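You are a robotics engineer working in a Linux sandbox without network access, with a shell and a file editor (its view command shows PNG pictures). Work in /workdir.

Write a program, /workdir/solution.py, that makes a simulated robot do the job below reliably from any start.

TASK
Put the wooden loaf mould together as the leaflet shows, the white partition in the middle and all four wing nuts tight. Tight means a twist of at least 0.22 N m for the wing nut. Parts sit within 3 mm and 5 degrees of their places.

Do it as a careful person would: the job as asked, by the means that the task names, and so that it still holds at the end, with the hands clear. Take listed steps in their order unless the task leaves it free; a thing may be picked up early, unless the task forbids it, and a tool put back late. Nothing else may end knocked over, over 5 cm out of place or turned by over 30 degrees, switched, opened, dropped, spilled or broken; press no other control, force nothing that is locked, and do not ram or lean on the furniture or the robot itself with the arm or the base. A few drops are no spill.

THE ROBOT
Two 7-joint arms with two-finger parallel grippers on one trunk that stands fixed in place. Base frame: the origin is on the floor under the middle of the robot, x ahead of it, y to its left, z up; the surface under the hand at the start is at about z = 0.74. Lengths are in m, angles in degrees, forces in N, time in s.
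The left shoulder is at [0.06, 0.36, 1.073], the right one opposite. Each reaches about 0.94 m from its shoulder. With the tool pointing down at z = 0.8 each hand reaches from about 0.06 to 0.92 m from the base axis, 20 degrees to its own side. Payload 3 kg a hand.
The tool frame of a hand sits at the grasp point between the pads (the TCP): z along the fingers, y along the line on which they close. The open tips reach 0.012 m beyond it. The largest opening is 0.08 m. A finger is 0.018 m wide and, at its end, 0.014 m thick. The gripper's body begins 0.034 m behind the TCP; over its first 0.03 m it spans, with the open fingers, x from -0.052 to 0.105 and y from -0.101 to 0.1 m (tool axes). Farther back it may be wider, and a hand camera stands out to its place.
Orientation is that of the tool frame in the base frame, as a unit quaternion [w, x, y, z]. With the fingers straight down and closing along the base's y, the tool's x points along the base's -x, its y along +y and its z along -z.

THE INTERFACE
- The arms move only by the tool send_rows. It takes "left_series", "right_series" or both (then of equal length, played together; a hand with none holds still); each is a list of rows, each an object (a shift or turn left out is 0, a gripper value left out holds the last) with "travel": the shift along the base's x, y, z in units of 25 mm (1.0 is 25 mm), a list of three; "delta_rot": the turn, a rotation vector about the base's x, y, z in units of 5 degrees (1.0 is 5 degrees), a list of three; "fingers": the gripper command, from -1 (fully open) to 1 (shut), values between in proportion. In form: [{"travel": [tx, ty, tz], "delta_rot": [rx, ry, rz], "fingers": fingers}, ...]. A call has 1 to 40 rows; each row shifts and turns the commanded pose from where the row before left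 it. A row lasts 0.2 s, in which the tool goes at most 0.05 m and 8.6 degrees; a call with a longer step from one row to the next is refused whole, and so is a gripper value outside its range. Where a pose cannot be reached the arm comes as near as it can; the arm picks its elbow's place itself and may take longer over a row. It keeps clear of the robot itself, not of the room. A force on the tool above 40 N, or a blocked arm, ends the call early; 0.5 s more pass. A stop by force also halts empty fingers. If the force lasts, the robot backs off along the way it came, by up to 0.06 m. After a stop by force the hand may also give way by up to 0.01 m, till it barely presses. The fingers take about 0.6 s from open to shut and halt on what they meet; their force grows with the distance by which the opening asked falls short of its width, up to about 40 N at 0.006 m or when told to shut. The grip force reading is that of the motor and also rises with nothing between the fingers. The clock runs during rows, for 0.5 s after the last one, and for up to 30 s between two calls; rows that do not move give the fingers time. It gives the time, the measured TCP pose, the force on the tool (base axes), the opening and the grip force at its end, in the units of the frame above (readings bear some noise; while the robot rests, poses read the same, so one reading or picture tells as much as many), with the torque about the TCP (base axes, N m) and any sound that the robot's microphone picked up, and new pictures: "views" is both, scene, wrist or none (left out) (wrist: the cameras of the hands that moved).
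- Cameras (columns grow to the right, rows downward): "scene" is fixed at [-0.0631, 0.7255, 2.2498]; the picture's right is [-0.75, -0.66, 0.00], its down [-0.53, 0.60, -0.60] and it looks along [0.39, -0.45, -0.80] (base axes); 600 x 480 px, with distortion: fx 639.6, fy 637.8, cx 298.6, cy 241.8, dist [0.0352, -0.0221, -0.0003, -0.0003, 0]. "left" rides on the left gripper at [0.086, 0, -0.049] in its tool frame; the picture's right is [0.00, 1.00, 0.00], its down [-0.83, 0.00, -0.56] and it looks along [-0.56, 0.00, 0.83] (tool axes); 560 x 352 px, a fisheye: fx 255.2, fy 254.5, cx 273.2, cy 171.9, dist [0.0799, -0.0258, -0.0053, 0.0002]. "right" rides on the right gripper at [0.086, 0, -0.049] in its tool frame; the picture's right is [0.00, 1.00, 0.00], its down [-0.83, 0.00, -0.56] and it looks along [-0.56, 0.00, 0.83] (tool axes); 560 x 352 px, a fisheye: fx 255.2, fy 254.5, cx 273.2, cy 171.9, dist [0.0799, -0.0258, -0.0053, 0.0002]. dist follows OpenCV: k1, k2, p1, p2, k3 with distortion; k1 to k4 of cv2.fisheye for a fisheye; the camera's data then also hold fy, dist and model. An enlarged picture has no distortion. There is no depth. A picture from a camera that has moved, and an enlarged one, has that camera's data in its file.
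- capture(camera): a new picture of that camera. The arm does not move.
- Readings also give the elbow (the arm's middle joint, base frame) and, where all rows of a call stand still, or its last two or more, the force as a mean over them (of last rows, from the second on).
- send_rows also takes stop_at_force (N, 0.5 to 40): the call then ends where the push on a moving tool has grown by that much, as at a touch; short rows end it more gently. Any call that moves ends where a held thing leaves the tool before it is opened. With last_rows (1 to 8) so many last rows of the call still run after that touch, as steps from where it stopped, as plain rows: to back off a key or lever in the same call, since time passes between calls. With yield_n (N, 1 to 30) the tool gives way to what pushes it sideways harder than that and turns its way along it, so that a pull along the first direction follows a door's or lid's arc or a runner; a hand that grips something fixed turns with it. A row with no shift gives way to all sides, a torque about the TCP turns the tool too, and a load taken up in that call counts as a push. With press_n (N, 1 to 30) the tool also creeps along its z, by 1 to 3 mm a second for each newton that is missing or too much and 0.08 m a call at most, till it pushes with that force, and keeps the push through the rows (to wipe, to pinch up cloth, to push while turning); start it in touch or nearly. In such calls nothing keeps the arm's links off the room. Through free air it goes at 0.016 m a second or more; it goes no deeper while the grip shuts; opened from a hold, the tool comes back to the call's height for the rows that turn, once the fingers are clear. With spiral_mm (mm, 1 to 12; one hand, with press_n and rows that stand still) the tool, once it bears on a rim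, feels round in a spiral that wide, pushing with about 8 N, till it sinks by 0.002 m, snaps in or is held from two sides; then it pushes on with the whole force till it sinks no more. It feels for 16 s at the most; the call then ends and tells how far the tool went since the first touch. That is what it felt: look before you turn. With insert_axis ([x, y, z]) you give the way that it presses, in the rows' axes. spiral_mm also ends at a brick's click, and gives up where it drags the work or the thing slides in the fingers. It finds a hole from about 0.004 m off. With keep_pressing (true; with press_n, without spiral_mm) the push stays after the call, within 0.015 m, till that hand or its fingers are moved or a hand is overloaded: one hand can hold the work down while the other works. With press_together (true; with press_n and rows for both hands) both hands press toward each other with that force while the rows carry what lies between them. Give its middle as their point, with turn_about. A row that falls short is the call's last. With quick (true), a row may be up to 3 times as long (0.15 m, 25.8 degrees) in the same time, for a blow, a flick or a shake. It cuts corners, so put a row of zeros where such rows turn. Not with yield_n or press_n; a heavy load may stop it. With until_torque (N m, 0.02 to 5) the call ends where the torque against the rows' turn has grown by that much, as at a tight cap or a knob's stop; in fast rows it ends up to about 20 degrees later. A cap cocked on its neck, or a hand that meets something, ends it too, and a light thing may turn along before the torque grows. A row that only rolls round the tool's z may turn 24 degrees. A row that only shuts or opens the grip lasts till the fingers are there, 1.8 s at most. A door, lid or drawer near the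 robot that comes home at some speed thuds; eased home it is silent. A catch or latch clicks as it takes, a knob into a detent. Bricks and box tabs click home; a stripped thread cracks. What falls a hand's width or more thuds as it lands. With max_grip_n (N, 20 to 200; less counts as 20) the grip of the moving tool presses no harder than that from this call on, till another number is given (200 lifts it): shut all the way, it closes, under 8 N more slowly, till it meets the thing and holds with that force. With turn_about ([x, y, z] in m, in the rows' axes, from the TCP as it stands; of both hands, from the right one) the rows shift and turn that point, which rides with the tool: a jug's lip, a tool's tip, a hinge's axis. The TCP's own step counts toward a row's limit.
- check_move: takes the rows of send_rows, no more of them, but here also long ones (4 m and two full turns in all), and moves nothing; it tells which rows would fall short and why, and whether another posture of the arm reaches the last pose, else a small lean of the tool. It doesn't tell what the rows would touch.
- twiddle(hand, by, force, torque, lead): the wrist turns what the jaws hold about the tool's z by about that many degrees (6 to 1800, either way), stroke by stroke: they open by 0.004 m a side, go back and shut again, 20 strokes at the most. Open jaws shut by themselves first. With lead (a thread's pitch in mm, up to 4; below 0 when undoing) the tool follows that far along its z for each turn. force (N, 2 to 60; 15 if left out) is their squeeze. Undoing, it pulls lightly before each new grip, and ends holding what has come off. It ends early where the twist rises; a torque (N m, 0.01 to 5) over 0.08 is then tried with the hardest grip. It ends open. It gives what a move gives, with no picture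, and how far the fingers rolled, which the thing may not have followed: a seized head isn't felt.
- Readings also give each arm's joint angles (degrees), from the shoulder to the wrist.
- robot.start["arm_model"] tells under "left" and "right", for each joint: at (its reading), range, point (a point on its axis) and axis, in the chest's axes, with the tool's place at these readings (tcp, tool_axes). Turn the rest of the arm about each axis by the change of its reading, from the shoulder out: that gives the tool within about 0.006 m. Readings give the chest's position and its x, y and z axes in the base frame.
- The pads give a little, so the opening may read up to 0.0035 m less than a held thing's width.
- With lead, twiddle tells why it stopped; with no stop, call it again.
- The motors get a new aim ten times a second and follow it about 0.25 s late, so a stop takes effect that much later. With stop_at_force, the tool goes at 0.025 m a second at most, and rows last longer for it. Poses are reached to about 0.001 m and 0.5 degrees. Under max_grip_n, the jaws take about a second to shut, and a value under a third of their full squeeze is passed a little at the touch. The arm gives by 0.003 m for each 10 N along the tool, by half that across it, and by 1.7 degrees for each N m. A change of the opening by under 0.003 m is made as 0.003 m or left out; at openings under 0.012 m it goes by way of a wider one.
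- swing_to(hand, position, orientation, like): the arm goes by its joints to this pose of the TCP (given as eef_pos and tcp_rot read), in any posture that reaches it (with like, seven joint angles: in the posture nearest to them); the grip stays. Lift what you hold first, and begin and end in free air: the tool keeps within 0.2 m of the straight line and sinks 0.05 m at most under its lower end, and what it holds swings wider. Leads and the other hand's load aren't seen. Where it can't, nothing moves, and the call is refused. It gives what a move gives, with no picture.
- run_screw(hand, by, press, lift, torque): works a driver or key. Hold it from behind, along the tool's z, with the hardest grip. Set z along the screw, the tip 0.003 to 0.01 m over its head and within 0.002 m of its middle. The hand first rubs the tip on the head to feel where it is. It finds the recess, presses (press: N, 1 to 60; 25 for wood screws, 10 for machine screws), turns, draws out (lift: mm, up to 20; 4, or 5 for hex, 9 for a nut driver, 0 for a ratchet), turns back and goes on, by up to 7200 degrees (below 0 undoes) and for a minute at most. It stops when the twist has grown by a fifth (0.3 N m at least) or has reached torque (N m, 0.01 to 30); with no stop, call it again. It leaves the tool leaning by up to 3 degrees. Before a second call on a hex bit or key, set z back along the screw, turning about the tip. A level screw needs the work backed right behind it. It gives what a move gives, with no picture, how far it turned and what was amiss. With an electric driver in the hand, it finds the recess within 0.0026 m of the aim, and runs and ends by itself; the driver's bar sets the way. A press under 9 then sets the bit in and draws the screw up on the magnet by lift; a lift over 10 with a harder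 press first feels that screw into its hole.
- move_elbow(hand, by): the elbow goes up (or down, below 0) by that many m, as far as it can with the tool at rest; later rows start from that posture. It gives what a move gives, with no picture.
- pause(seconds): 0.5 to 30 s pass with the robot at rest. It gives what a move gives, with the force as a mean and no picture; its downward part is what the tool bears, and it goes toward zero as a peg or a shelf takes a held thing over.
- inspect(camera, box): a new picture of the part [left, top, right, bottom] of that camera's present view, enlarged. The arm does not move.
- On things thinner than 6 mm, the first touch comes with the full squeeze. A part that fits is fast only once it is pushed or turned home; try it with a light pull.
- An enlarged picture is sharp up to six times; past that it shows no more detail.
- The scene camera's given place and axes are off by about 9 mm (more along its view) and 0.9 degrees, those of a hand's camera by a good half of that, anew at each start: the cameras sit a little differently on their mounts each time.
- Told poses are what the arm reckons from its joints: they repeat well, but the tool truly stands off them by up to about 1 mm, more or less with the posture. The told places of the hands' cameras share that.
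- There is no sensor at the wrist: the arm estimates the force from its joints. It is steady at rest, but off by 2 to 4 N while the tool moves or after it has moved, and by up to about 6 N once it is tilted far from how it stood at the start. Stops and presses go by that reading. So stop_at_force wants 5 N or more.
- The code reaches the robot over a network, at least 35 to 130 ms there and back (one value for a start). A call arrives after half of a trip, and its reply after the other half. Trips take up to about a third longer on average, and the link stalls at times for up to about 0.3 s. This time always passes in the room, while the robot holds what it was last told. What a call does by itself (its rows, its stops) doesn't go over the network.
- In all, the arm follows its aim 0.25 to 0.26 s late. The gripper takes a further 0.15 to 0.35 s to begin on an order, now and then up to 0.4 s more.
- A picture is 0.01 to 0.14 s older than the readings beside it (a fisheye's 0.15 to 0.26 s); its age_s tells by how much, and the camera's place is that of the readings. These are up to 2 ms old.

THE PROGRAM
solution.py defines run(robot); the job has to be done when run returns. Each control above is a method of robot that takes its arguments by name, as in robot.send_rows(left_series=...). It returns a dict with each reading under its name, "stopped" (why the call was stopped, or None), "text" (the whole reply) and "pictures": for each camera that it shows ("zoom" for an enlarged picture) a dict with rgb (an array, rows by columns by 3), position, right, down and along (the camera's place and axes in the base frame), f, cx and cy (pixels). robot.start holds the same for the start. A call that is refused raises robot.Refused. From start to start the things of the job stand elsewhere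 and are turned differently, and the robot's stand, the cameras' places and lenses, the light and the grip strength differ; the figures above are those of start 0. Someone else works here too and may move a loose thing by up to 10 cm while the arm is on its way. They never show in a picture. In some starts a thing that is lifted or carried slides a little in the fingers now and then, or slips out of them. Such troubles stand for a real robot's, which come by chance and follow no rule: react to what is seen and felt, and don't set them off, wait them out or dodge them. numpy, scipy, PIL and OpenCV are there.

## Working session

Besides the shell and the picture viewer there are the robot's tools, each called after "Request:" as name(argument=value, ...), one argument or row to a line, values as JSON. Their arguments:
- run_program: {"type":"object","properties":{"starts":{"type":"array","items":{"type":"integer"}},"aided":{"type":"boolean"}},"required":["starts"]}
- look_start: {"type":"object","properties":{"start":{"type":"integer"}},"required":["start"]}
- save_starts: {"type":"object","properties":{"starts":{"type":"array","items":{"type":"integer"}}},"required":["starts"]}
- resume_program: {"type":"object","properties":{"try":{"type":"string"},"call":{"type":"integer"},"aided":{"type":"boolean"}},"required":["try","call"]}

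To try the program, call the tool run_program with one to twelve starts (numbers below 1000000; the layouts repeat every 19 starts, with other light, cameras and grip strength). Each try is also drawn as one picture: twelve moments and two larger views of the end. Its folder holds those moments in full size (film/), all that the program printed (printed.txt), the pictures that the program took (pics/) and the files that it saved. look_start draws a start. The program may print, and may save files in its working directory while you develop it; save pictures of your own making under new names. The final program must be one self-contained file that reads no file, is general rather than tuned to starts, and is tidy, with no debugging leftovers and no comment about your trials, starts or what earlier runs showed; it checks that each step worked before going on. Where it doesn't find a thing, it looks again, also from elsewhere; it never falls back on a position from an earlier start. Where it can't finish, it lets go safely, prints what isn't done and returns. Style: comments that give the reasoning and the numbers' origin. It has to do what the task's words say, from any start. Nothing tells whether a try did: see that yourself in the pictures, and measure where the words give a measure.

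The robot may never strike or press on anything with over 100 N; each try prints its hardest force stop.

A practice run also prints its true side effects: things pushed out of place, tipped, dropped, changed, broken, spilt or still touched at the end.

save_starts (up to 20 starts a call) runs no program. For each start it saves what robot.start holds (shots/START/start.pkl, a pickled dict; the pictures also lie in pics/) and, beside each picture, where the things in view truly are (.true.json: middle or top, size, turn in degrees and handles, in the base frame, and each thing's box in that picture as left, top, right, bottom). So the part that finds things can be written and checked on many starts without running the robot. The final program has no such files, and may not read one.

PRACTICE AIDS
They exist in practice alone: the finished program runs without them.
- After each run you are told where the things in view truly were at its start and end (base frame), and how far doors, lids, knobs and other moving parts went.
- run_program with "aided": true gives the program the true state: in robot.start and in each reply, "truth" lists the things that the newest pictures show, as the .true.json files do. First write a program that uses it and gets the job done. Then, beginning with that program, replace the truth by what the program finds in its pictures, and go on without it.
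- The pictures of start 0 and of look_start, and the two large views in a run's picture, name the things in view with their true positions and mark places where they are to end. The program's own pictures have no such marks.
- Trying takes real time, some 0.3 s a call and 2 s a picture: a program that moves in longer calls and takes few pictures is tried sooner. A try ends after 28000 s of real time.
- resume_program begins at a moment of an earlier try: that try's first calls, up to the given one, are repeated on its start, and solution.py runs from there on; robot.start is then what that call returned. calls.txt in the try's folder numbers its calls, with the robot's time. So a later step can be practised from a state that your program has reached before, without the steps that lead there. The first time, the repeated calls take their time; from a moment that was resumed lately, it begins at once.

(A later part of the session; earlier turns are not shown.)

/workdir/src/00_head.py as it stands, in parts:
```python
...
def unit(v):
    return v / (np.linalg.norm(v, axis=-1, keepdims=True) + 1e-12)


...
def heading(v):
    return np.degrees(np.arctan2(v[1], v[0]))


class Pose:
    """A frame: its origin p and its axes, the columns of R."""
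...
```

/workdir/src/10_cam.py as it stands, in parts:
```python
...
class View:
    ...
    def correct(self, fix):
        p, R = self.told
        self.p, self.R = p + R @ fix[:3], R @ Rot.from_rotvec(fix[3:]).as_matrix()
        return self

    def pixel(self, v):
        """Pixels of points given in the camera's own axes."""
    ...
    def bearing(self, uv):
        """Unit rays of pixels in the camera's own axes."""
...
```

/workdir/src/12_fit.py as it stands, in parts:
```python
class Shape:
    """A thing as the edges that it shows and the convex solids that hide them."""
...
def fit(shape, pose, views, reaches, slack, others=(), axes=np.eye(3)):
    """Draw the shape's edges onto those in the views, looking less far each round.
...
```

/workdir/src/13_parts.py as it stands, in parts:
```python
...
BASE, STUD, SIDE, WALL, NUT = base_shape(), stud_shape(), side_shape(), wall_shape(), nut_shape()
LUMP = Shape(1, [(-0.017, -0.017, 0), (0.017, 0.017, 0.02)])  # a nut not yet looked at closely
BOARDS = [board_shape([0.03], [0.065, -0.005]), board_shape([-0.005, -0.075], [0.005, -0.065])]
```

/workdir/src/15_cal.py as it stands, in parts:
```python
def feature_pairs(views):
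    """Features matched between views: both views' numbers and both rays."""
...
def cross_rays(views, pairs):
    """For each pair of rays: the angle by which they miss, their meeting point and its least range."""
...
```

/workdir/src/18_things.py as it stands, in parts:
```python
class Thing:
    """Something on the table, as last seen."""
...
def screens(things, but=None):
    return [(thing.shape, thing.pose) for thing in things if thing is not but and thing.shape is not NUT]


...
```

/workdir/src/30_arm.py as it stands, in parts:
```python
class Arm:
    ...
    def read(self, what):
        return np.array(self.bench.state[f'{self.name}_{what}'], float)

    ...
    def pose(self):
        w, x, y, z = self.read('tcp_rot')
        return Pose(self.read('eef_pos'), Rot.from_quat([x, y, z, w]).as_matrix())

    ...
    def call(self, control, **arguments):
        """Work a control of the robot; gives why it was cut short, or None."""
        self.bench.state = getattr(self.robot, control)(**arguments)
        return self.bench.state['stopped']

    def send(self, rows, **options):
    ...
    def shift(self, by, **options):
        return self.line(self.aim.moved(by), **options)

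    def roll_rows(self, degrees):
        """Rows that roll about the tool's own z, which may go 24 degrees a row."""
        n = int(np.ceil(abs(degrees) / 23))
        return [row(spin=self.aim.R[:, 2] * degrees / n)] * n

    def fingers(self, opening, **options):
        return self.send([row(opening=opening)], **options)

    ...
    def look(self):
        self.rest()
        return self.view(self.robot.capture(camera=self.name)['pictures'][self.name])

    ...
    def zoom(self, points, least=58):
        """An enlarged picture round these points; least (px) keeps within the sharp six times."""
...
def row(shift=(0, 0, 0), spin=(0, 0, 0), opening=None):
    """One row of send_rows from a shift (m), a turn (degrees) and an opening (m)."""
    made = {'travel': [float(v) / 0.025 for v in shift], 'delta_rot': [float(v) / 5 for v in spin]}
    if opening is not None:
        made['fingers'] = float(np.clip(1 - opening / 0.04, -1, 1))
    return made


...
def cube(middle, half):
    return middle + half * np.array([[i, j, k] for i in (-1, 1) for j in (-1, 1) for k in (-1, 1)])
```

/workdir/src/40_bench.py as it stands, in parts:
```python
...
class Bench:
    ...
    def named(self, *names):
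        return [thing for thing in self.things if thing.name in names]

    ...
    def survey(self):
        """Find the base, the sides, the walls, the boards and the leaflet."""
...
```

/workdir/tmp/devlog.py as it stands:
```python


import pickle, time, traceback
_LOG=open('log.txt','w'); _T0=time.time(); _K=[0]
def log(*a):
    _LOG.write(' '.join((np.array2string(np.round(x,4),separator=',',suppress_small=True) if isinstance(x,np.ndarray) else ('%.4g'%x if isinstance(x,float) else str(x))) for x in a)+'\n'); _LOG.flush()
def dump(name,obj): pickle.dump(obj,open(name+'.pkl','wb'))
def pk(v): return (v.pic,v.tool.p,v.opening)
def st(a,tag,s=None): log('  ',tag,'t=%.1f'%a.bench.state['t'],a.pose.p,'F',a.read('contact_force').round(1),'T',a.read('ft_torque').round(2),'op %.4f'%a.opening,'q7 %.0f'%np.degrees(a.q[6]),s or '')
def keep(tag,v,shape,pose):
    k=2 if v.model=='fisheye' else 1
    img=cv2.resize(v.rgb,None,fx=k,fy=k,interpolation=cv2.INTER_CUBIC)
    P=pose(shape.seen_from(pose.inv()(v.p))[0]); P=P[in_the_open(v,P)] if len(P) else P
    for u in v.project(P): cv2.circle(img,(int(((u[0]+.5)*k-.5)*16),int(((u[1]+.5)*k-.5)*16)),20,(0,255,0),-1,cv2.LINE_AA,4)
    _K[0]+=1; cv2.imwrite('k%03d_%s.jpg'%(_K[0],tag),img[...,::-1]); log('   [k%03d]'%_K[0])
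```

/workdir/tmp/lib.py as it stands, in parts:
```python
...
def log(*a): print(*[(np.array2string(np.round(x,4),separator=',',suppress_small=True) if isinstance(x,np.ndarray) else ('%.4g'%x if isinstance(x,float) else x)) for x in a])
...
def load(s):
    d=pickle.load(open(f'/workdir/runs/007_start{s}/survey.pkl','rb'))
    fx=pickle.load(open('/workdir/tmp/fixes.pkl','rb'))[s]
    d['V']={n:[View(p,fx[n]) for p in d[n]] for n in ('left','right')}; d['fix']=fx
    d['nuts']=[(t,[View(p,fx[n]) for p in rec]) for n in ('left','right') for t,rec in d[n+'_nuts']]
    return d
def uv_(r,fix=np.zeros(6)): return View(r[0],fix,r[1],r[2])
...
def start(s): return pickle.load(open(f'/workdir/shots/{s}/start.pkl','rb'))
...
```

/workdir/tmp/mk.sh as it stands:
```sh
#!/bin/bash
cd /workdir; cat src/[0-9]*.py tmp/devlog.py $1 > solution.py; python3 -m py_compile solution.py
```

View /workdir/tmp/a.png

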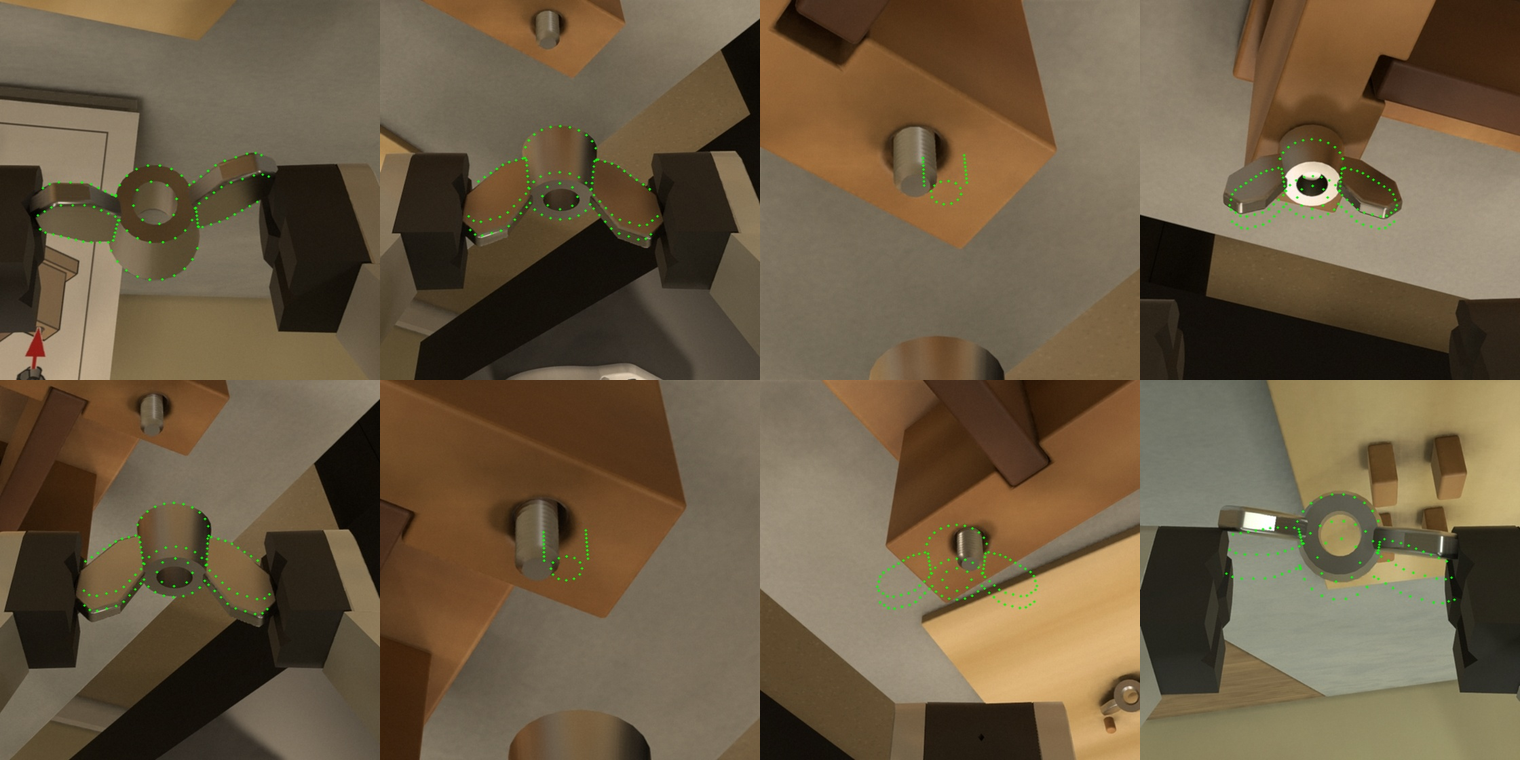

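```bash
cd /workdir; grep -h "^fix" runs/01[356]_start10/log.txt runs/01[356]_start4/log.txt; python3 -c "
import pickle
fx=pickle.load(open('tmp/fixes.pkl','rb')); print(fx[10])"; grep -h "refit\|  hold" runs/016_start10/log.txt | head -30; grep -n "pause\|inspect\|twiddle" runs/016_start10/calls.txt | tail -5;  awk '$2>620 && $2<626' runs/016_start10/calls.txt; ls runs/016_start10 | head -50 | tr '\n' ' '; ls runs/016_start10/pics | wc -l
```

```text
fix left [-0.0021,-0.0014,-0.0128, 0.0061,-0.0017,-0.0041] 407
fix right [ 0.0028, 0.0008,-0.0069, 0.0071,-0.0016,-0.0028] 879
fix left [-0.0021,-0.0014,-0.0128, 0.0064,-0.0014,-0.0045] 400
fix right [ 0.0028, 0.0008,-0.0069, 0.0071,-0.0017,-0.0032] 844
fix left [-0.002 ,-0.0014,-0.0128, 0.006 ,-0.0017,-0.0042] 490
fix right [ 0.0028, 0.0007,-0.007 , 0.007 ,-0.0015,-0.0025] 962
fix left [-0.0021,-0.0014,-0.0128, 0.0064,-0.0015,-0.0039] 397
fix right [ 0.0028, 0.0008,-0.0069, 0.0072,-0.0018,-0.003 ] 785
fix left [-0.0037, 0.0041, 0.0014,-0.0066,-0.0076, 0.0061] 1273
fix right [-0.0006, 0.0021,-0.0022,-0.0021, 0.0086,-0.0037] 874
fix left [-0.0036, 0.0041, 0.0014,-0.0066,-0.0076, 0.0061] 1289
fix right [-0.0006, 0.0021,-0.0022,-0.0019, 0.0085,-0.0036] 910
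fix left [-0.0036, 0.004 , 0.0014,-0.0068,-0.0078, 0.0061] 1286
fix right [-0.0006, 0.002 ,-0.0024,-0.0023, 0.0087,-0.0035] 906
fix left [-0.0036, 0.0041, 0.0014,-0.0067,-0.0076, 0.0066] 1206
fix right [-0.0006, 0.0021,-0.0022,-0.0018, 0.0087,-0.0034] 911
{'left': array([-0.00034889, -0.00222708, -0.01496716,  0.00236663, -0.0022981 ,
       -0.00231426]), 'right': array([ 4.31684824e-03,  1.31489721e-03, -4.14504882e-03,  7.55750649e-03,
       -2.38545276e-03, -9.37695814e-05])}
   refit side [ 0.5575, 0.2978,-0.0019] [ 0.  ,-0.  ,-0.06] 0.8003 96
   hold [ 0.3379, 0.0576,-0.1913] [ 0.04,-0.17, 0.05] 0.8323 41 op 0.024
   hold [0.141 ,0.0617,0.1044] [0.04,0.08,0.09] 0.8141 41 op 0.024
   refit base [ 1.5778, 0.6013,-0.159 ] [ 0.01,-0.  , 0.06] 0.7958 156
   refit side [0.2242,0.4051,0.3262] [-0.  ,-0.02,-0.12] 0.7396 92
   hold [ 0.1389, 0.068 ,-0.0128] [ 0.05,-0.05,-0.12] 0.7764 37 op 0.024
   hold [-0.0552,-0.0015,-0.3642] [-0.01,-0.46, 0.06] 0.7938 37 op 0.024
   refit base [-1.7223, 0.2949, 0.0438] [ 0.01,-0.  ,-0.27] 0.6727 141
   refit end wall [-0.4116, 0.3555,-0.002 ] [ 0.01, 0.  ,-0.4 ] 0.734 54
   hold [-0.9093,-0.0609,-1.2517] [-0.05, 0.22, 0.07] 0.8183 56 op 0.0096
   hold [ 0.6842,-0.0383,-2.526 ] [ 0.02,-0.75,-0.01] 0.6694 54 op 0.0096
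   refit side [-0.9155, 0.2756, 0.3634] [ 0.  ,-0.02, 0.07] 0.8034 142
   refit side [ 0.9849,-0.5386, 0.2364] [-0.03,-0.01, 0.3 ] 0.6102 140
   refit end wall [-1.2775, 1.103 ,-0.0839] [-0.01,-0.  , 0.09] 0.6593 51
   hold [-1.1723,-0.1154, 0.4046] [-0.13,-0.37,-0.06] 0.7773 56 op 0.0096
   hold [-0.3286,-0.0513, 0.3486] [-0.02,-0.11, 0.02] 0.6669 56 op 0.0096
   refit side [-0.65  ,-1.7429, 0.3235] [ 0.  ,-0.01, 0.03] 0.6594 138
   refit side [ 0.0253,-1.2314, 0.6833] [ 0.01,-0.  , 0.05] 0.7502 122
   refit partition [-0.5309, 1.2104,-0.0663] [ 0.  ,-0.02, 0.1 ] 0.7852 51
   hold [ 0.4351, 0.017 ,-0.4634] [ 0.08,-0.19,-0.05] 0.801 56 op 0.0096
   hold [-0.4858,-0.0304, 0.1935] [0.04,0.81,0.01] 0.8313 56 op 0.0096
   refit side [-0.1346,-0.1967, 0.2516] [-0.01,-0.01,-0.16] 0.7256 136
   refit side [-0.6749,-0.1081, 0.3332] [-0.01,-0.  , 0.18] 0.7731 120
   refit base [1.4853,1.3964,0.0118] [-0.01, 0.  , 0.48] 0.6743 32
   refit base [-1.1005,-1.4621, 0.0497] [ 0.  ,-0.  ,-0.04] 0.549 32
   refit base [1.9355,1.245 ,0.001 ] [-0.  ,-0.  ,-0.86] 0.5353 22
   refit base [ 0.2369,-0.3507,-0.0155] [-0. ,-0. ,-0.3] 0.4664 80
   refit base [-0.7221, 0.3339, 0.0007] [-0.  , 0.  , 0.08] 0.4619 105
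   refit base [1.3875,0.0459,0.0214] [ 0.  ,-0.  ,-0.18] 0.3543 96
477:477 895.0 s inspect
478:478 895.1 s inspect
503:503 954.8 s twiddle
505:505 957.0 s pause
507:507 957.1 s inspect
327 620.2 s send_rows
328 621.2 s send_rows
329 622.2 s send_rows
330 623.1 s send_rows
331 624.3 s send_rows
332 625.4 s pause
333 625.4 s capture
334 625.5 s inspect
calls.txt film film.png k001_take.jpg k002_hold.jpg k003_hold.jpg k004_base.jpg k005_take.jpg k006_hold.jpg k007_hold.jpg k008_base.jpg k009_take.jpg k010_hold.jpg k011_hold.jpg k012_groove.jpg k013_groove.jpg k014_take.jpg k015_hold.jpg k016_hold.jpg k017_groove.jpg k018_groove.jpg k019_take.jpg k020_hold.jpg k021_hold.jpg k022_groove.jpg k023_groove.jpg k024_study.jpg k025_nuthold.jpg k026_study.jpg k027_nuthold.jpg k028_study.jpg k029_nuthold.jpg k030_stud.jpg k031_done.jpg k032_study.jpg k033_study.jpg k034_nuthold.jpg k035_study.jpg k036_nuthold.jpg k037_stud.jpg k038_done.jpg k039_study.jpg k040_nuthold.jpg k041_study.jpg k042_nuthold.jpg k043_stud.jpg k044_done.jpg log.txt pics printed.txt 170
```

```bash
cd /workdir; cat > tmp/t33.py <<'EOF'
exec(open('/workdir/tmp/lib.py').read())
for f in sorted(glob.glob('runs/01[1235]_start*/survey.pkl')):
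    d=pickle.load(open(f,'rb')); s=int(f.split('start')[1].split('/')[0])
    try: V=[uv_(r,fx) for r,fx in d]
    except Exception as e: print(f,'skip',type(d)); continue
    out=[]
    for k in (0,1):
        vs=V[7*k:7*k+7]
        pairs=feature_pairs(vs); miss,P,near=cross_rays(vs,pairs)
        i,j=pairs[0],pairs[1]; C=np.array([v.p for v in vs]); par=np.degrees(np.arccos((unit(P-C[i])*unit(P-C[j])).sum(1)))
        ok=(np.abs(miss)<0.002)&(near>0.12)&(np.abs(P[:,2]-0.745)<0.015)&(par>12)
        z=P[ok,2]; h=np.histogram(z,np.arange(0.73,0.7601,0.002))[0]
        out.append('%s %s'%((d[7*k][1][:3]*1000).round(1),h))
    print(f[5:16],*out,sep='\n    ')
EOF
python3 tmp/t33.py 2>&1 | head -70
```

```text
013_start10
    [ -2.1  -1.4 -12.8] [ 2  0  4  0  6  3 12 11  8  9  6  4  3  4  0]
    [ 2.8  0.8 -6.9] [ 1  1  2  2  2  5 11 18 20 20 11 16  6  5  2]
013_start14
    [-1.7  0.8  0.9] [ 0  1  0  2  2  3 14 15 26 14 11  5  5  3  4]
    [1.7 2.3 3.5] [ 3  0  3  5  5  7  5  7 23 12 12 14  7  5  9]
013_start4/
    [-3.7  4.1  1.4] [ 0  0  1  1  3  3 10 24  9 18 12 13 11  7  8]
    [-0.6  2.1 -2.2] [ 2  1  3  1  6  9 10 14 41 23 13  6  3  6  6]
013_start8/
    [-0.4 -1.3 -5.8] [ 1  0  0  0  1  3  3  6 16 11  9  6  1  7  8]
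    [ 5.5 -0.8  1.8] [ 0  1  0  6  3  6 14 17 19 14  8  3  4 10  6]
015_start10
    [ -2.1  -1.4 -12.8] [ 1  0  2  1  0  1 10 15  7  8  6  6  1  0  0]
    [ 2.8  0.8 -6.9] [ 0  0  2  4  7  7  7 18 21 16 18  6  9  3  6]
015_start14
    [-1.7  0.8  0.9] [ 0  2  3  2  5  4  3 10 35 24 12  6  5  5  4]
    [1.7 2.3 3.5] [ 1  0  1  3  7  2 14 11 23 16  6 11  6  7  4]
015_start4/
    [-3.6  4.1  1.4] [ 0  0  1  1  2  2  9 20 11 18 13 11 12  7  7]
    [-0.6  2.1 -2.2] [ 1  1  2  4  4 12 10 18 27 19  7  6 10  6  1]
015_start8/
    [-0.4 -1.4 -5.9] [ 0  0  1  0  1  4  0  8 19 13  6  6  0 10  7]
    [ 5.4 -0.8  1.8] [ 0  0  3  1  2  9  8 13 15 19 10  5  3 13  2]
```

```bash
cd /workdir; grep -h "^found" runs/016_start10/log.txt runs/016_start4/log.txt runs/016_start0/log.txt runs/016_start18/log.txt | cut -c1-70; grep -h -A1 "at part\|push" runs/016_start10/log.txt | grep "push" | cut -c1-120; python3 - <<'EOF'
import json,glob
for f in sorted(glob.glob('/workdir/runs/016_start10/pics/*.json'))[0:3]+sorted(glob.glob('/workdir/runs/016_start10/pics/*zoom*.json'))[0:2]:
    d=json.load(open(f)); print(f[-20:],{k:v for k,v in d.items() if k in('f','fy','cx','cy','dist','model','age_s')})
EOF
```

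```text
found side [0.4626,0.1412,0.7442] -112.8 0.7443
found side [ 0.6018,-0.2862, 0.7448] -12.71 0.728
found base [ 0.6216,-0.0492, 0.738 ] 88.7 0.6318
found partition [ 0.6083,-0.439 , 0.7452] 167 0.7124
found end wall [0.614 ,0.291 ,0.7436] -0.07416 0.7064
found end wall [ 0.624 ,-0.371 , 0.7446] 167.2 0.695
found board [0.5739,0.2608,0.7382] -0.1467 0.7259
found board [ 0.5857,-0.357 , 0.7387] -12.77 0.6997
found leaflet [ 0.8771,-0.0907, 0.8278] -90.41 1
found side [0.4464,0.201 ,0.7456] -96.99 0.7466
found side [ 0.4794,-0.2679, 0.7448] -6.067 0.7169
found base [ 0.5208,-0.0838, 0.7387] 3.392 0.6355
found end wall [ 0.5105,-0.3492, 0.7442] 174 0.695
found partition [ 0.5038,-0.4191, 0.7443] 174 0.6725
found end wall [0.5463,0.2319,0.7454] 168.6 0.6704
found board [ 0.4717,-0.3395, 0.7388] -6.113 0.7215
found board [0.5002,0.2101,0.7399] -11.2 0.717
found leaflet [0.7799,0.0504,0.8768] -93.82 1
found side [ 0.6396,-0.2759, 0.7456] -6.188 0.6908
found side [0.6179,0.2027,0.7464] -6.894 0.6484
found base [ 0.6274,-0.0561, 0.7396] 145.4 0.5923
found end wall [ 0.671 ,-0.3571, 0.7451] 173.8 0.6845
found partition [ 0.6641,-0.4272, 0.7451] 173.7 0.6723
found end wall [0.6691,0.2994,0.7459] 172.9 0.6118
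found board [ 0.632 ,-0.3475, 0.7397] -6.164 0.7019
found board [0.6264,0.2738,0.7405] -6.943 0.6905
found leaflet [ 0.8806,-0.0135, 0.8302] -88.28 1
found side [0.582 ,0.3598,0.7453] 179.3 0.7165
found side [ 0.461 ,-0.13  , 0.7458] 4.6 0.7129
found base [0.6082,0.0855,0.7392] 86.2 0.5982
found partition [ 0.5128,-0.2731, 0.7464] 4.457 0.6842
found end wall [ 0.5075,-0.2027, 0.7459] 4.515 0.6669
found end wall [0.5227,0.4397,0.7444] 0.7013 0.6646
found board [0.4833,0.4088,0.7392] 0.8239 0.7504
found board [ 0.4663,-0.2018, 0.7402] 4.614 0.6628
found leaflet [0.8077,0.0164,0.8646] -92.58 1
   push 0.6 t=133.9 [ 0.5719,-0.0477, 0.8089] F [-0.5,-0.2,-0.5] T [ 0.03,-0.08,-0.09] op 0.0240 q7 -57 stopped in row 1
   push 2.3 t=169.8 [ 0.6742,-0.0497, 0.8096] F [ 2.6, 0. ,-1.7] T [0.03,0.  ,0.07] op 0.0240 q7 -52 stopped in row 18 (
   push 1.9 t=215.3 [0.6247,0.049 ,0.8069] F [ 1. ,-4.3, 2.6] T [0.05,0.04,0.09] op 0.0096 q7 -166 stopped in row 13 (l
   push -0.4 t=266.4 [ 0.62  ,-0.1463, 0.8087] F [1.9,0.3,1.1] T [-0.14, 0.  , 0.19] op 0.0096 q7 5 stopped in row 13 (r
   push 0.5 t=310.1 [ 0.6204,-0.0503, 0.8094] F [1.6,0.6,1.5] T [-0.15, 0.01, 0.14] op 0.0096 q7 26 stopped in row 13 (r
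0/pics/000_left.json {'f': 255.2, 'cx': 273.2, 'cy': 171.9, 'fy': 254.5, 'dist': [0.0799, -0.0258, -0.0053, 0.0002], 'model': 'fisheye', 'age_s': 0.155}
/pics/000_right.json {'f': 255.2, 'cx': 273.2, 'cy': 171.9, 'fy': 254.5, 'dist': [0.0799, -0.0258, -0.0053, 0.0002], 'model': 'fisheye', 'age_s': 0.231}
/pics/000_scene.json {'f': 639.6, 'cx': 298.6, 'cy': 241.8, 'fy': 637.8, 'dist': [0.0352, -0.0221, -0.0003, -0.0003, 0], 'model': 'radial', 'age_s': 0.021}
0/pics/038_zoom.json {'f': 796.3, 'cx': 779.0, 'cy': -158.7, 'age_s': 0.166}
0/pics/039_zoom.json {'f': 797.4, 'cx': -211.6, 'cy': -157.7, 'age_s': 0.17}
```

```bash
cd /workdir; python3 - <<'EOF'
import json,glob
for s in (0,1,2,4,10,14):
    d=json.load(open(f'/workdir/shots/{s}/pics/000_left.json')); print(s,{k:v for k,v in d.items() if k in('f','fy','cx','cy','dist')})
EOF
cat > tmp/t34.py <<'EOF'
exec(open('/workdir/tmp/lib.py').read())
for f in sorted(glob.glob('runs/015_start*/survey.pkl')):
    d=pickle.load(open(f,'rb')); d2=pickle.load(open(f.replace('survey','survey2'),'rb'))
    for k in (0,1):
        vs=[uv_(r,fx) for r,fx in d[7*k:7*k+7]]; fx0=d[7*k][1]
        pairs=feature_pairs(vs); miss,P,near=cross_rays(vs,pairs)
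        keep=(np.abs(miss)<0.004)&(near>0.12)&(near<0.9); pairs=[p[keep] for p in pairs]
        f0=vs[0].f.copy(); c0=vs[0].c.copy(); v0=vs[0]
        ua,ub=v0.pixel(pairs[2]),v0.pixel(pairs[3])
        def res(x,mode):
            v0.f=f0*(1+x[6]*mode[0]); v0.c=c0+x[7:9]*mode[1]
            pr=[pairs[0],pairs[1],v0.bearing(ua),v0.bearing(ub)]; v0.f=f0; v0.c=c0
            for v in vs: v.correct(x[:6])
            return np.r_[cross_rays(vs,pr)[0],1e-7*x[6:]]
        print(f[5:16],k,'used',(fx0*1000).round(1))
        for mode in ((0,0),(1,0),(1,1)):
            r=least_squares(res,np.r_[fx0,0,0,0],args=(mode,),loss='cauchy',f_scale=0.001,x_scale=[1e-3]*3+[3e-3]*3+[0.01,1,1])
            print('   ',mode,(r.x[:7]*1000).round(1),r.x[7:].round(2),'cost %.1f'%(r.cost*1e6),len(ua))
EOF
python3 tmp/t34.py
```

```text
0 {'f': 255.2, 'cx': 273.2, 'cy': 171.9, 'fy': 254.5, 'dist': [0.0799, -0.0258, -0.0053, 0.0002]}
1 {'f': 255.2, 'cx': 273.2, 'cy': 171.9, 'fy': 254.5, 'dist': [0.0799, -0.0258, -0.0053, 0.0002]}
2 {'f': 255.2, 'cx': 273.2, 'cy': 171.9, 'fy': 254.5, 'dist': [0.0799, -0.0258, -0.0053, 0.0002]}
4 {'f': 255.2, 'cx': 273.2, 'cy': 171.9, 'fy': 254.5, 'dist': [0.0799, -0.0258, -0.0053, 0.0002]}
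10 {'f': 255.2, 'cx': 273.2, 'cy': 171.9, 'fy': 254.5, 'dist': [0.0799, -0.0258, -0.0053, 0.0002]}
14 {'f': 255.2, 'cx': 273.2, 'cy': 171.9, 'fy': 254.5, 'dist': [0.0799, -0.0258, -0.0053, 0.0002]}
015_start10 0 used [ -2.1  -1.4 -12.8   6.4  -1.4  -4.5]
    (0, 0) [ -1.   -1.8 -11.9   5.6  -3.1  -3.9   0. ] [0. 0.] cost 186.8 488
    (1, 0) [ -1.   -1.7 -11.2   5.7  -3.1  -4.   -1.2] [0. 0.] cost 186.4 488
    (1, 1) [ -1.5  -1.6 -11.7   4.6  -7.8  -3.7  -1.4] [-1.45  0.31] cost 181.3 488
015_start10 1 used [ 2.8  0.8 -6.9  7.1 -1.7 -3.2]
    (0, 0) [ 3.4  0.7 -5.9  7.4 -2.7 -2.6  0. ] [0. 0.] cost 288.1 952
    (1, 0) [ 3.4  0.7 -6.1  7.4 -2.6 -2.6  0.4] [0. 0.] cost 288.0 952
    (1, 1) [ 3.8  1.2 -6.   5.8 -0.7 -2.4  0.5] [0.72 0.65] cost 283.7 952
015_start14 0 used [-1.7  0.8  0.9 -0.6  2.1  5.8]
    (0, 0) [-1.4  0.8  2.2 -0.1  1.6  5.   0. ] [0. 0.] cost 334.7 941
    (1, 0) [-1.4  0.8  1.  -0.4  1.6  5.3  2.2] [0. 0.] cost 331.9 941
    (1, 1) [-1.1  1.5  1.2 -3.3  2.2  4.8  2.1] [0.3  1.12] cost 324.9 941
015_start14 1 used [1.7 2.3 3.5 2.5 2.6 2.2]
    (0, 0) [2.7 2.5 4.3 3.2 0.8 2.5 0. ] [0. 0.] cost 423.6 1019
    (1, 0) [2.6 2.4 2.9 2.8 0.9 2.4 2.7] [0. 0.] cost 419.9 1019
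    (1, 1) [ 1.3  2.5  2.7  2.9 -6.1  2.7  3.4] [-2.4  -0.03] cost 398.0 1019
015_start4/ 0 used [-3.6  4.1  1.4 -6.6 -7.6  6.1]
    (0, 0) [-3.2  4.1  2.1 -6.2 -8.5  6.4  0. ] [0. 0.] cost 485.7 1491
    (1, 0) [-3.3  4.2  2.5 -6.1 -8.4  6.4 -0.8] [0. 0.] cost 484.8 1491
    (1, 1) [ -3.4   4.4   2.4  -7.7 -10.1   6.3  -0.8] [-0.52  0.56] cost 481.5 1491
015_start4/ 1 used [-0.6  2.1 -2.2 -1.9  8.5 -3.6]
    (0, 0) [-0.1  1.9 -1.3 -2.   7.6 -2.5  0. ] [0. 0.] cost 360.7 1057
    (1, 0) [-0.1  1.9 -1.6 -2.   7.6 -2.5  0.7] [0. 0.] cost 360.3 1057
    (1, 1) [-0.2  2.1 -1.7 -2.9  7.1 -2.   1. ] [-0.13  0.32] cost 359.2 1057
015_start8/ 0 used [-0.4 -1.4 -5.9 -5.  -6.3  5. ]
    (0, 0) [ 0.3 -1.  -5.2 -3.8 -7.9  5.5  0. ] [0. 0.] cost 290.0 898
    (1, 0) [ 0.3 -0.9 -4.9 -3.7 -7.9  5.4 -0.6] [0. 0.] cost 289.9 898
    (1, 1) [ -0.2  -0.8  -5.3  -4.8 -12.    5.9   0.6] [-1.35  0.39] cost 284.8 898
015_start8/ 1 used [ 5.4 -0.8  1.8  2.3  3.   6.1]
    (0, 0) [ 6.6 -0.8  2.6  2.8  1.3  7.3  0. ] [0. 0.] cost 211.8 646
    (1, 0) [ 6.6 -0.8  2.7  2.9  1.2  7.3 -0.2] [0. 0.] cost 211.8 646
    (1, 1) [ 6.8 -0.5  2.5  1.5  2.6  7.5 -0.2] [0.47 0.47] cost 210.4 646
```

```bash
cd /workdir; cat > tmp/resume.py <<'EOF'
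class Shim:
    def __init__(self,robot,start): self.__dict__['r']=robot; self.__dict__['start']=start
    def __getattr__(self,n): return getattr(self.r,n)
def restore(cls,robot,path):
    d=pickle.load(open(path,'rb')); kinds=[BASE,SIDE,WALL]+BOARDS+[NUT,LUMP]
    now=robot.start
    j=cls(Shim(robot,d['start'])); j.state=now
    for a,(fix,parked) in zip(j.arms,d['arms']): a.fix,a.parked,a.aim=fix,parked,a.pose
    for name,k,p,R,row_ in d['things']:
        t=Thing(name,kinds[k] if isinstance(k,int) else Shape(1,[k[0][0]-k[1][0],k[0][0]+k[1][0]]),Pose(p,R)); t.row=row_; j.things.append(t)
    return j
EOF
cat > tmp/e8.py <<'EOF'
def run(robot):
    try:
        log(list(robot.start.keys()))
        j=restore(Nutwork,robot,'/workdir/runs/016_start10/walls.pkl')
        a=j.arms[0]
        for n in a.chain.low,a.chain.high,j.arms[1].chain.low,j.arms[1].chain.high: log(np.degrees(n))
        def T(tag):
            Ts=[]
            for k in range(3):
                a.call('pause',seconds=0.5); Ts.append(a.read('ft_torque')[2])
            log(tag,'Tz',np.array(Ts),'yaw %.2f aim %.2f'%(heading(a.pose.R[:,0]),heading(a.aim.R[:,0])),a.pose.p,a.read('contact_force'),j.state.get('sound'))
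        T('open')
        log(j.state['text'])
        a.send(a.roll_rows(-180)); T('back')
        v=a.look(); keep('before',v,BASE,j.named('base')[0].pose)
        a.call('twiddle',hand='left',by=360,lead=1.0,torque=0.35); log(j.state['text']); a.aim=a.pose
        T('tw')
        v=a.look(); keep('after',v,BASE,j.named('base')[0].pose)
        a.fingers(0); T('shut')
        for k in range(12):
            a.send([row(spin=a.aim.R[:,2]*1)]); T('step %d'%k)
        a.fingers(0.045); T('open')
        v=a.look(); keep('after2',v,BASE,j.named('base')[0].pose)
    except Exception: log(traceback.format_exc())
EOF
cat tmp/resume.py tmp/e8.py > tmp/e.py; tmp/mk.sh tmp/e.py; ls runs/016_start10/*.pkl
```

```text
runs/016_start10/walls.pkl
```

Request:
resume_program(
  try="016_start10",
  call=330,
)

```text
start 10: the program ran to its end; ended at 715 s after 73 calls; force stops 0; side effects: none; picture: runs/017_start10/film.png
truly, at the start (base frame, m): studded base board middle [0.622, -0.049, 0.786], turned 89.0 degrees; grooved side middle [0.463, 0.139, 0.779], turned -113.0 degrees; end wall middle [0.615, 0.29, 0.779], turned -90.0 degrees; grooved side middle [0.602, -0.286, 0.779], turned -13.0 degrees; end wall middle [0.624, -0.37, 0.779], turned -103.0 degrees; loaf partition middle [0.609, -0.438, 0.779], turned -103.0 degrees; wing nut middle [0.707, 0.279, 0.752], turned 21.0 degrees; wing nut middle [0.703, 0.329, 0.752], turned 153.0 degrees; wing nut middle [0.455, -0.161, 0.746], turned -19.0 degrees; wing nut middle [0.533, -0.377, 0.752], turned 30.0 degrees; right mould parts board middle [0.586, -0.356, 0.749], turned -103.0 degrees; left mould parts board middle [0.574, 0.26, 0.749], turned -90.0 degrees
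truly, at the end (base frame, m): studded base board middle [0.619, -0.049, 0.786], turned 88.0 degrees; grooved side middle [0.567, -0.046, 0.79], turned -92.0 degrees; end wall middle [0.623, 0.048, 0.79], turned -93.0 degrees; grooved side middle [0.671, -0.051, 0.79], turned 88.0 degrees; end wall middle [0.615, -0.144, 0.79], turned 87.0 degrees; loaf partition middle [0.618, -0.048, 0.79], turned 87.0 degrees; wing nut middle [0.571, 0.071, 0.833], turned -156.0 degrees; wing nut middle [0.455, -0.161, 0.746], turned -19.0 degrees; wing nut middle [0.533, -0.377, 0.752], turned 30.0 degrees; left mould parts board middle [0.575, 0.26, 0.749], turned -90.0 degrees; loaf mould leaflet middle [0.925, -0.145, 0.873], turned -90.0 degrees; right mould parts board middle [0.586, -0.356, 0.749], turned -103.0 degrees
```

```bash
cd /workdir; cat runs/017_start10/log.txt | grep -v "^right_\|^chest" | cut -c1-250
```

```text
['stopped', 'text', 't', 'left_eef_pos', 'left_tcp_rot', 'left_contact_force', 'left_mean force', 'left_ft_torque', 'left_opening', 'left_finger_force', 'left_joint angles', 'left_elbow', 'right_eef_pos', 'right_tcp_rot', 'right_contact_force', 'righ
[-157., -92.,-157.,  13.,-157., -26.,-202.]
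[157., 92.,157.,167.,157.,172.,112.]
[-157., -92.,-157.,  13.,-157., -26.,-202.]
[157., 92.,157.,167.,157.,172.,112.]
open Tz [0.03,0.04,0.03] yaw -59.59 aim -59.59 [0.5716,0.0706,0.8374] [ 0. ,-0.3, 0.7] None
t: 626.3
left_eef_pos: [0.5716, 0.0706, 0.8374]
left_tcp_rot: [0.001, 0.868, -0.497, 0.001]
left_contact_force: [0.0, -0.3, 0.7]
left_mean force: [0.02, -0.32, 0.68]
left_ft_torque: [-0.02, -0.07, 0.03]
left_opening: 0.0444
left_finger_force: 0.1
left_joint angles: [-35.8, 67.7, 73.9, 113.3, -74.4, 67.2, -168.5]
left_elbow: [0.3499, 0.4721, 1.172]
back Tz [-0.09,-0.08,-0.09] yaw 120.25 aim 120.47 [0.572 ,0.0704,0.8374] [-0.8,-0.5, 1.1] None
   [k001]
t: 654.5
left_eef_pos: [0.5712, 0.0707, 0.8359]
left_tcp_rot: [0.001, 0.898, 0.439, 0.0]
left_contact_force: [1.8, -0.2, 2.5]
left_mean force: [0.79, 0.1, 2.13]
left_ft_torque: [0.11, 0.04, -0.32]
left_opening: 0.0139
left_finger_force: 17.5
left_joint angles: [-29.2, 52.8, 62.7, 114.6, -60.5, 54.1, -61.6]
left_elbow: [0.3349, 0.4301, 1.2341]
fingers rolled: 108.0
strokes: 2
stopped: the grip shut on nothing
tw Tz [-0.4 ,-0.4 ,-0.38] yaw 52.21 aim 52.10 [0.5713,0.0708,0.8359] [-0.3, 0.9, 4. ] None
   [k002]
shut Tz [-0.13,-0.27,-0.05] yaw 52.46 aim 52.16 [0.5713,0.0708,0.8359] [ 2.3,-0.5, 2.5] None
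step 0 Tz [ 0.06, 0.01,-0.11] yaw 51.44 aim 51.29 [0.5713,0.0708,0.836 ] [-0.6, 0.6, 4.2] None
step 1 Tz [ 0.  ,-0.05,-0.06] yaw 50.82 aim 50.45 [0.5713,0.0708,0.836 ] [0.6,0.3,2.1] None
step 2 Tz [0.04,0.03,0.05] yaw 49.80 aim 49.56 [0.5713,0.0708,0.8361] [ 1.7,-1.1, 1.2] None
step 3 Tz [0.06,0.07,0.05] yaw 48.93 aim 48.65 [0.5713,0.0708,0.8361] [ 1.4,-0.3, 1.1] None
step 4 Tz [0.06,0.05,0.06] yaw 48.01 aim 47.75 [0.5713,0.0708,0.8362] [0.7,0.3,0.7] None
step 5 Tz [0.08,0.08,0.09] yaw 46.56 aim 46.73 [0.5713,0.0708,0.8363] [-0.2, 0.4, 2.2] None
step 6 Tz [0.15,0.13,0.11] yaw 45.80 aim 45.77 [0.5713,0.0708,0.8363] [1.5,0.2,1.3] None
step 7 Tz [0.15,0.13,0.09] yaw 44.92 aim 44.88 [0.5713,0.0708,0.8364] [0.7,1.3,5.6] None
step 8 Tz [0.17,0.14,0.15] yaw 43.69 aim 43.92 [0.5713,0.0708,0.8364] [ 0.4,-1.3, 4.3] None
step 9 Tz [0.15,0.14,0.17] yaw 42.92 aim 42.96 [0.5711,0.0708,0.8366] [ 1.2,-1. , 2.9] None
step 10 Tz [0.15,0.18,0.13] yaw 41.94 aim 42.04 [0.5711,0.0708,0.8366] [ 1.4,-1.2, 4.2] None
step 11 Tz [0.13,0.15,0.12] yaw 40.86 aim 41.11 [0.5712,0.0708,0.8367] [-0.1,-1.5, 4.3] None
open Tz [0.05,0.07,0.06] yaw 40.86 aim 41.05 [0.5714,0.0708,0.8357] [-0.9,-0.2, 1.1] None
   [k003]
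```

```bash
cd /workdir; cat > tmp/e8.py <<'EOF'
def run(robot):
    try:
        j=restore(Nutwork,robot,'/workdir/runs/016_start10/walls.pkl')
        a=j.arms[0]; base=j.named('base')[0]
        def T(tag):
            Ts=[]
            for k in range(3):
                a.call('pause',seconds=0.5); Ts.append(a.read('ft_torque')[2])
            log(tag,'Tz',np.array(Ts),'yaw %.2f aim %.2f'%(heading(a.pose.R[:,0]),heading(a.aim.R[:,0])),a.pose.p,a.read('contact_force'),'op %.4f'%a.opening,[l for l in j.state['text'].split('\n') if 'sound' in l or 'heard' in l])
        def mould(tag):
            v=a.look()
            for s in j.named('side'):
                pose,sup,n=fit(SIDE,s.pose,[v],(0.006,0.003,0.0015,0.001),(0.01,0.01,0.001,0.1,0.1,5),screens(j.things,s)); log(tag,'side yaw %.2f'%heading(pose.R[:,0]),sup,n)
        a.send(a.roll_rows(-180)); T('back')
        for k in range(4):
            a.send([row(spin=a.aim.R[:,2]*3*(1 if k<2 else -1))]); T('free')
        mould('before')
        a.fingers(0); T('shut')
        for k in range(25):
            a.send([row(spin=a.aim.R[:,2]*2)]); T('step %d'%k)
            if k%5==4: mould('   ')
        a.fingers(0.045); T('open')
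        mould('after')
    except Exception: log(traceback.format_exc())
EOF
cat tmp/resume.py tmp/e8.py > tmp/e.py; tmp/mk.sh tmp/e.py
```

```text
(no output)
```

Request:
resume_program(
  try="016_start10",
  call=330,
)

```text
start 10: the program ran to its end; ended at 762 s after 142 calls; force stops 0; side effects: none; picture: runs/018_start10/film.png
truly, at the start (base frame, m): studded base board middle [0.622, -0.049, 0.786], turned 89.0 degrees; grooved side middle [0.463, 0.139, 0.779], turned -113.0 degrees; end wall middle [0.615, 0.29, 0.779], turned -90.0 degrees; grooved side middle [0.602, -0.286, 0.779], turned -13.0 degrees; end wall middle [0.624, -0.37, 0.779], turned -103.0 degrees; loaf partition middle [0.609, -0.438, 0.779], turned -103.0 degrees; wing nut middle [0.707, 0.279, 0.752], turned 21.0 degrees; wing nut middle [0.703, 0.329, 0.752], turned 153.0 degrees; wing nut middle [0.455, -0.161, 0.746], turned -19.0 degrees; wing nut middle [0.533, -0.377, 0.752], turned 30.0 degrees; right mould parts board middle [0.586, -0.356, 0.749], turned -103.0 degrees; left mould parts board middle [0.574, 0.26, 0.749], turned -90.0 degrees
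truly, at the end (base frame, m): studded base board middle [0.619, -0.051, 0.786], turned 88.0 degrees; grooved side middle [0.567, -0.048, 0.79], turned -92.0 degrees; end wall middle [0.623, 0.046, 0.79], turned -92.0 degrees; grooved side middle [0.671, -0.052, 0.79], turned 88.0 degrees; end wall middle [0.616, -0.146, 0.79], turned 88.0 degrees; loaf partition middle [0.618, -0.05, 0.79], turned 88.0 degrees; wing nut middle [0.571, 0.069, 0.833], turned -131.0 degrees; wing nut middle [0.455, -0.161, 0.746], turned -19.0 degrees; wing nut middle [0.533, -0.377, 0.752], turned 30.0 degrees; left mould parts board middle [0.575, 0.26, 0.749], turned -90.0 degrees; loaf mould leaflet middle [0.925, -0.145, 0.873], turned -90.0 degrees; right mould parts board middle [0.586, -0.356, 0.749], turned -103.0 degrees
```

```bash
cd /workdir; cat runs/018_start10/log.txt | cut -c1-250
```

```text
back Tz [-0.1 ,-0.1 ,-0.11] yaw 120.51 aim 120.56 [0.5716,0.0703,0.8378] [-0.1,-0.5, 1.5] op 0.0444 []
free Tz [-0.06,-0.06,-0.08] yaw 117.33 aim 117.50 [0.5716,0.0703,0.8379] [0.2,0.1,1.1] op 0.0444 []
free Tz [-0.04,-0.03,-0.05] yaw 114.40 aim 114.46 [0.5718,0.0706,0.838 ] [-0.5, 0.3, 0.1] op 0.0444 []
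free Tz [-0.04,-0.02,-0.04] yaw 117.33 aim 117.47 [0.572 ,0.0707,0.838 ] [ 1.3,-0.1, 0.7] op 0.0444 []
free Tz [-0.09,-0.07,-0.08] yaw 120.25 aim 120.45 [0.572 ,0.0708,0.838 ] [ 0.1,-0.5, 0.2] op 0.0444 []
before side yaw -92.37 0.6155 63
before side yaw 87.64 0.8852 29
shut Tz [ 0.03,-0.07,-0.25] yaw 120.25 aim 120.40 [0.572 ,0.0708,0.838 ] [-1.3,-0.1, 0.9] op 0.0348 []
step 0 Tz [ 0.06,-0.04, 0.06] yaw 118.41 aim 118.51 [0.572 ,0.0708,0.838 ] [-0.5,-0.3, 0.6] op 0.0348 []
step 1 Tz [-0.02,-0.08,-0.06] yaw 116.56 aim 116.61 [0.572 ,0.0708,0.838 ] [-0.2,-1.2, 1.6] op 0.0348 []
step 2 Tz [0.11,0.13,0.12] yaw 114.50 aim 114.75 [0.572 ,0.0708,0.8379] [ 1.3,-1.2, 1.3] op 0.0348 []
step 3 Tz [0.03,0.03,0.03] yaw 112.68 aim 112.83 [0.5721,0.0708,0.8379] [ 1.8,-0.1, 1.8] op 0.0348 []
step 4 Tz [0.08,0.01,0.12] yaw 110.62 aim 110.90 [0.5721,0.0708,0.8379] [ 2.8,-1.7, 0.7] op 0.0348 []
    side yaw -92.68 0.6741 61
    side yaw 87.91 0.7786 44
step 5 Tz [0.02,0.05,0.05] yaw 108.55 aim 108.96 [0.5721,0.0709,0.8378] [ 1.8,-1.5, 2.5] op 0.0348 []
step 6 Tz [ 0.03, 0.13,-0.05] yaw 106.67 aim 106.99 [0.5721,0.0709,0.8378] [ 0.4,-0.2, 2.1] op 0.0348 []
step 7 Tz [0.04,0.05,0.09] yaw 104.70 aim 104.98 [0.5721,0.0709,0.8377] [3.8,1.2,2.2] op 0.0346 []
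step 8 Tz [ 0.04, 0.08,-0.01] yaw 102.59 aim 102.94 [0.5722,0.0707,0.8377] [-0.2,-1.7, 0.8] op 0.0346 []
step 9 Tz [-0.02, 0.05,-0.04] yaw 100.55 aim 100.91 [0.5721,0.0708,0.8376] [-0.2,-0.4, 1.8] op 0.0346 []
    side yaw -92.39 0.7124 68
    side yaw 87.84 0.8015 51
step 10 Tz [ 0.04, 0.03,-0.08] yaw 98.60 aim 98.87 [0.5722,0.0707,0.8376] [ 0.3,-1.5, 1.8] op 0.0343 []
step 11 Tz [-0.04,-0.02,-0.09] yaw 96.49 aim 96.81 [0.5721,0.0707,0.8371] [ 2.2,-1.5, 1. ] op 0.0341 []
step 12 Tz [-0.02,-0.12,-0.06] yaw 94.46 aim 94.77 [0.5721,0.0707,0.8371] [1.1,0. ,2.3] op 0.0338 []
step 13 Tz [-0.03,-0.14,-0.14] yaw 92.11 aim 92.64 [0.5721,0.0707,0.837 ] [ 0.6,-0.8, 1.3] op 0.0336 []
step 14 Tz [-0.06,-0.13,-0.11] yaw 90.32 aim 90.60 [0.5721,0.0706,0.837 ] [-0.4, 0.4, 1.5] op 0.0331 []
    side yaw -92.50 0.6487 69
    side yaw 87.79 0.7836 58
step 15 Tz [ 0.  ,-0.07,-0.03] yaw 88.38 aim 88.55 [0.5721,0.0707,0.8369] [ 0.3,-0.1, 2.5] op 0.0324 []
step 16 Tz [-0.08,-0.1 ,-0.14] yaw 86.27 aim 86.48 [0.5721,0.0707,0.8368] [-0.4,-1.3, 1.1] op 0.0319 []
step 17 Tz [-0.07,-0.1 ,-0.1 ] yaw 83.92 aim 84.34 [0.5716,0.0705,0.8369] [2.6,1.9,1.5] op 0.0310 []
step 18 Tz [-0.05,-0.05,-0.07] yaw 82.14 aim 82.33 [0.5706,0.07  ,0.8378] [-1.4, 1.2, 2. ] op 0.0118 []
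step 19 Tz [-0.03,-0.06,-0.05] yaw 80.51 aim 80.40 [0.5711,0.0701,0.8378] [-2.5, 1.3, 1.8] op 0.0118 []
    side yaw -91.89 0.6944 46
    side yaw 88.26 0.7921 68
step 20 Tz [0.05,0.05,0.05] yaw 78.31 aim 78.40 [0.5713,0.0701,0.8382] [-2.6, 3.5, 0.7] op 0.0118 []
step 21 Tz [ 0.01,-0.01,-0.02] yaw 76.35 aim 76.38 [0.5713,0.0701,0.8382] [1.3,1. ,0.8] op 0.0118 []
step 22 Tz [ 0.  ,-0.01,-0.01] yaw 74.40 aim 74.39 [0.5713,0.0701,0.8382] [ 3. ,-0.1, 0.6] op 0.0118 []
step 23 Tz [0.04,0.05,0.04] yaw 72.34 aim 72.38 [0.5714,0.0701,0.8382] [ 0.6,-0.4, 0.5] op 0.0118 []
step 24 Tz [0.05,0.04,0.05] yaw 70.62 aim 70.46 [0.5715,0.0701,0.8382] [ 1.7,-0.2,-0.2] op 0.0118 []
    side yaw -91.53 0.6221 49
    side yaw 88.25 0.7863 73
open Tz [0.03,0.04,0.06] yaw 70.05 aim 70.36 [0.5721,0.0706,0.8375] [1.5,0.8,0.5] op 0.0446 []
after side yaw -91.73 0.6773 70
after side yaw 88.29 0.8108 73
```

```bash
cd /workdir; python3 - <<'EOF'
s=open('tmp/e8.py').read()
i=s.index("        a.send(a.roll_rows(-180)); T('back')"); k=s.index("    except Exception")
s=s[:i]+'''        a.shift(0.025*Z); a.send(a.roll_rows(-90)+[row(opening=0.022)]); a.shift(-0.0225*Z,step=0.005); T('down')
        mould('before')
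        a.fingers(0); T('shut')
        a.send([row(spin=a.aim.R[:,2]*3)]*5); T('15')
        for k in range(22):
            a.send([row(spin=a.aim.R[:,2]*2)]); T('step %d'%k)
            if k%4==3: mould('   ')
        keep('fork',a.zoom(cube(a.pose.p-0.008*Z,0.025)),NUT,Pose())
        a.fingers(0.03); T('open')
        mould('after')
'''+s[k:]
s=s.replace("for k in range(3):\n                a.call","for k in range(2):\n                a.call")
open('tmp/e8.py','w').write(s)
EOF
cat tmp/resume.py tmp/e8.py > tmp/e.py; tmp/mk.sh tmp/e.py
```

```text
(no output)
```

Request:
resume_program(
  try="016_start10",
  call=330,
)

```text
start 10: the program ran to its end; ended at 713 s after 95 calls; force stops 0; side effects: none; picture: runs/019_start10/film.png
truly, at the start (base frame, m): studded base board middle [0.622, -0.049, 0.786], turned 89.0 degrees; grooved side middle [0.463, 0.139, 0.779], turned -113.0 degrees; end wall middle [0.615, 0.29, 0.779], turned -90.0 degrees; grooved side middle [0.602, -0.286, 0.779], turned -13.0 degrees; end wall middle [0.624, -0.37, 0.779], turned -103.0 degrees; loaf partition middle [0.609, -0.438, 0.779], turned -103.0 degrees; wing nut middle [0.707, 0.279, 0.752], turned 21.0 degrees; wing nut middle [0.703, 0.329, 0.752], turned 153.0 degrees; wing nut middle [0.455, -0.161, 0.746], turned -19.0 degrees; wing nut middle [0.533, -0.377, 0.752], turned 30.0 degrees; right mould parts board middle [0.586, -0.356, 0.749], turned -103.0 degrees; left mould parts board middle [0.574, 0.26, 0.749], turned -90.0 degrees
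truly, at the end (base frame, m): studded base board middle [0.62, -0.049, 0.786], turned 88.0 degrees; grooved side middle [0.567, -0.046, 0.79], turned -92.0 degrees; end wall middle [0.624, 0.047, 0.79], turned -93.0 degrees; grooved side middle [0.671, -0.052, 0.79], turned 88.0 degrees; end wall middle [0.615, -0.145, 0.79], turned 87.0 degrees; loaf partition middle [0.618, -0.049, 0.79], turned 87.0 degrees; wing nut middle [0.708, 0.279, 0.752], turned 21.0 degrees; wing nut middle [0.572, 0.071, 0.833], turned 178.0 degrees; wing nut middle [0.455, -0.161, 0.746], turned -19.0 degrees; wing nut middle [0.533, -0.377, 0.752], turned 30.0 degrees; left mould parts board middle [0.575, 0.26, 0.749], turned -90.0 degrees; loaf mould leaflet middle [0.925, -0.145, 0.873], turned -90.0 degrees; right mould parts board middle [0.586, -0.356, 0.749], turned -103.0 degrees
```

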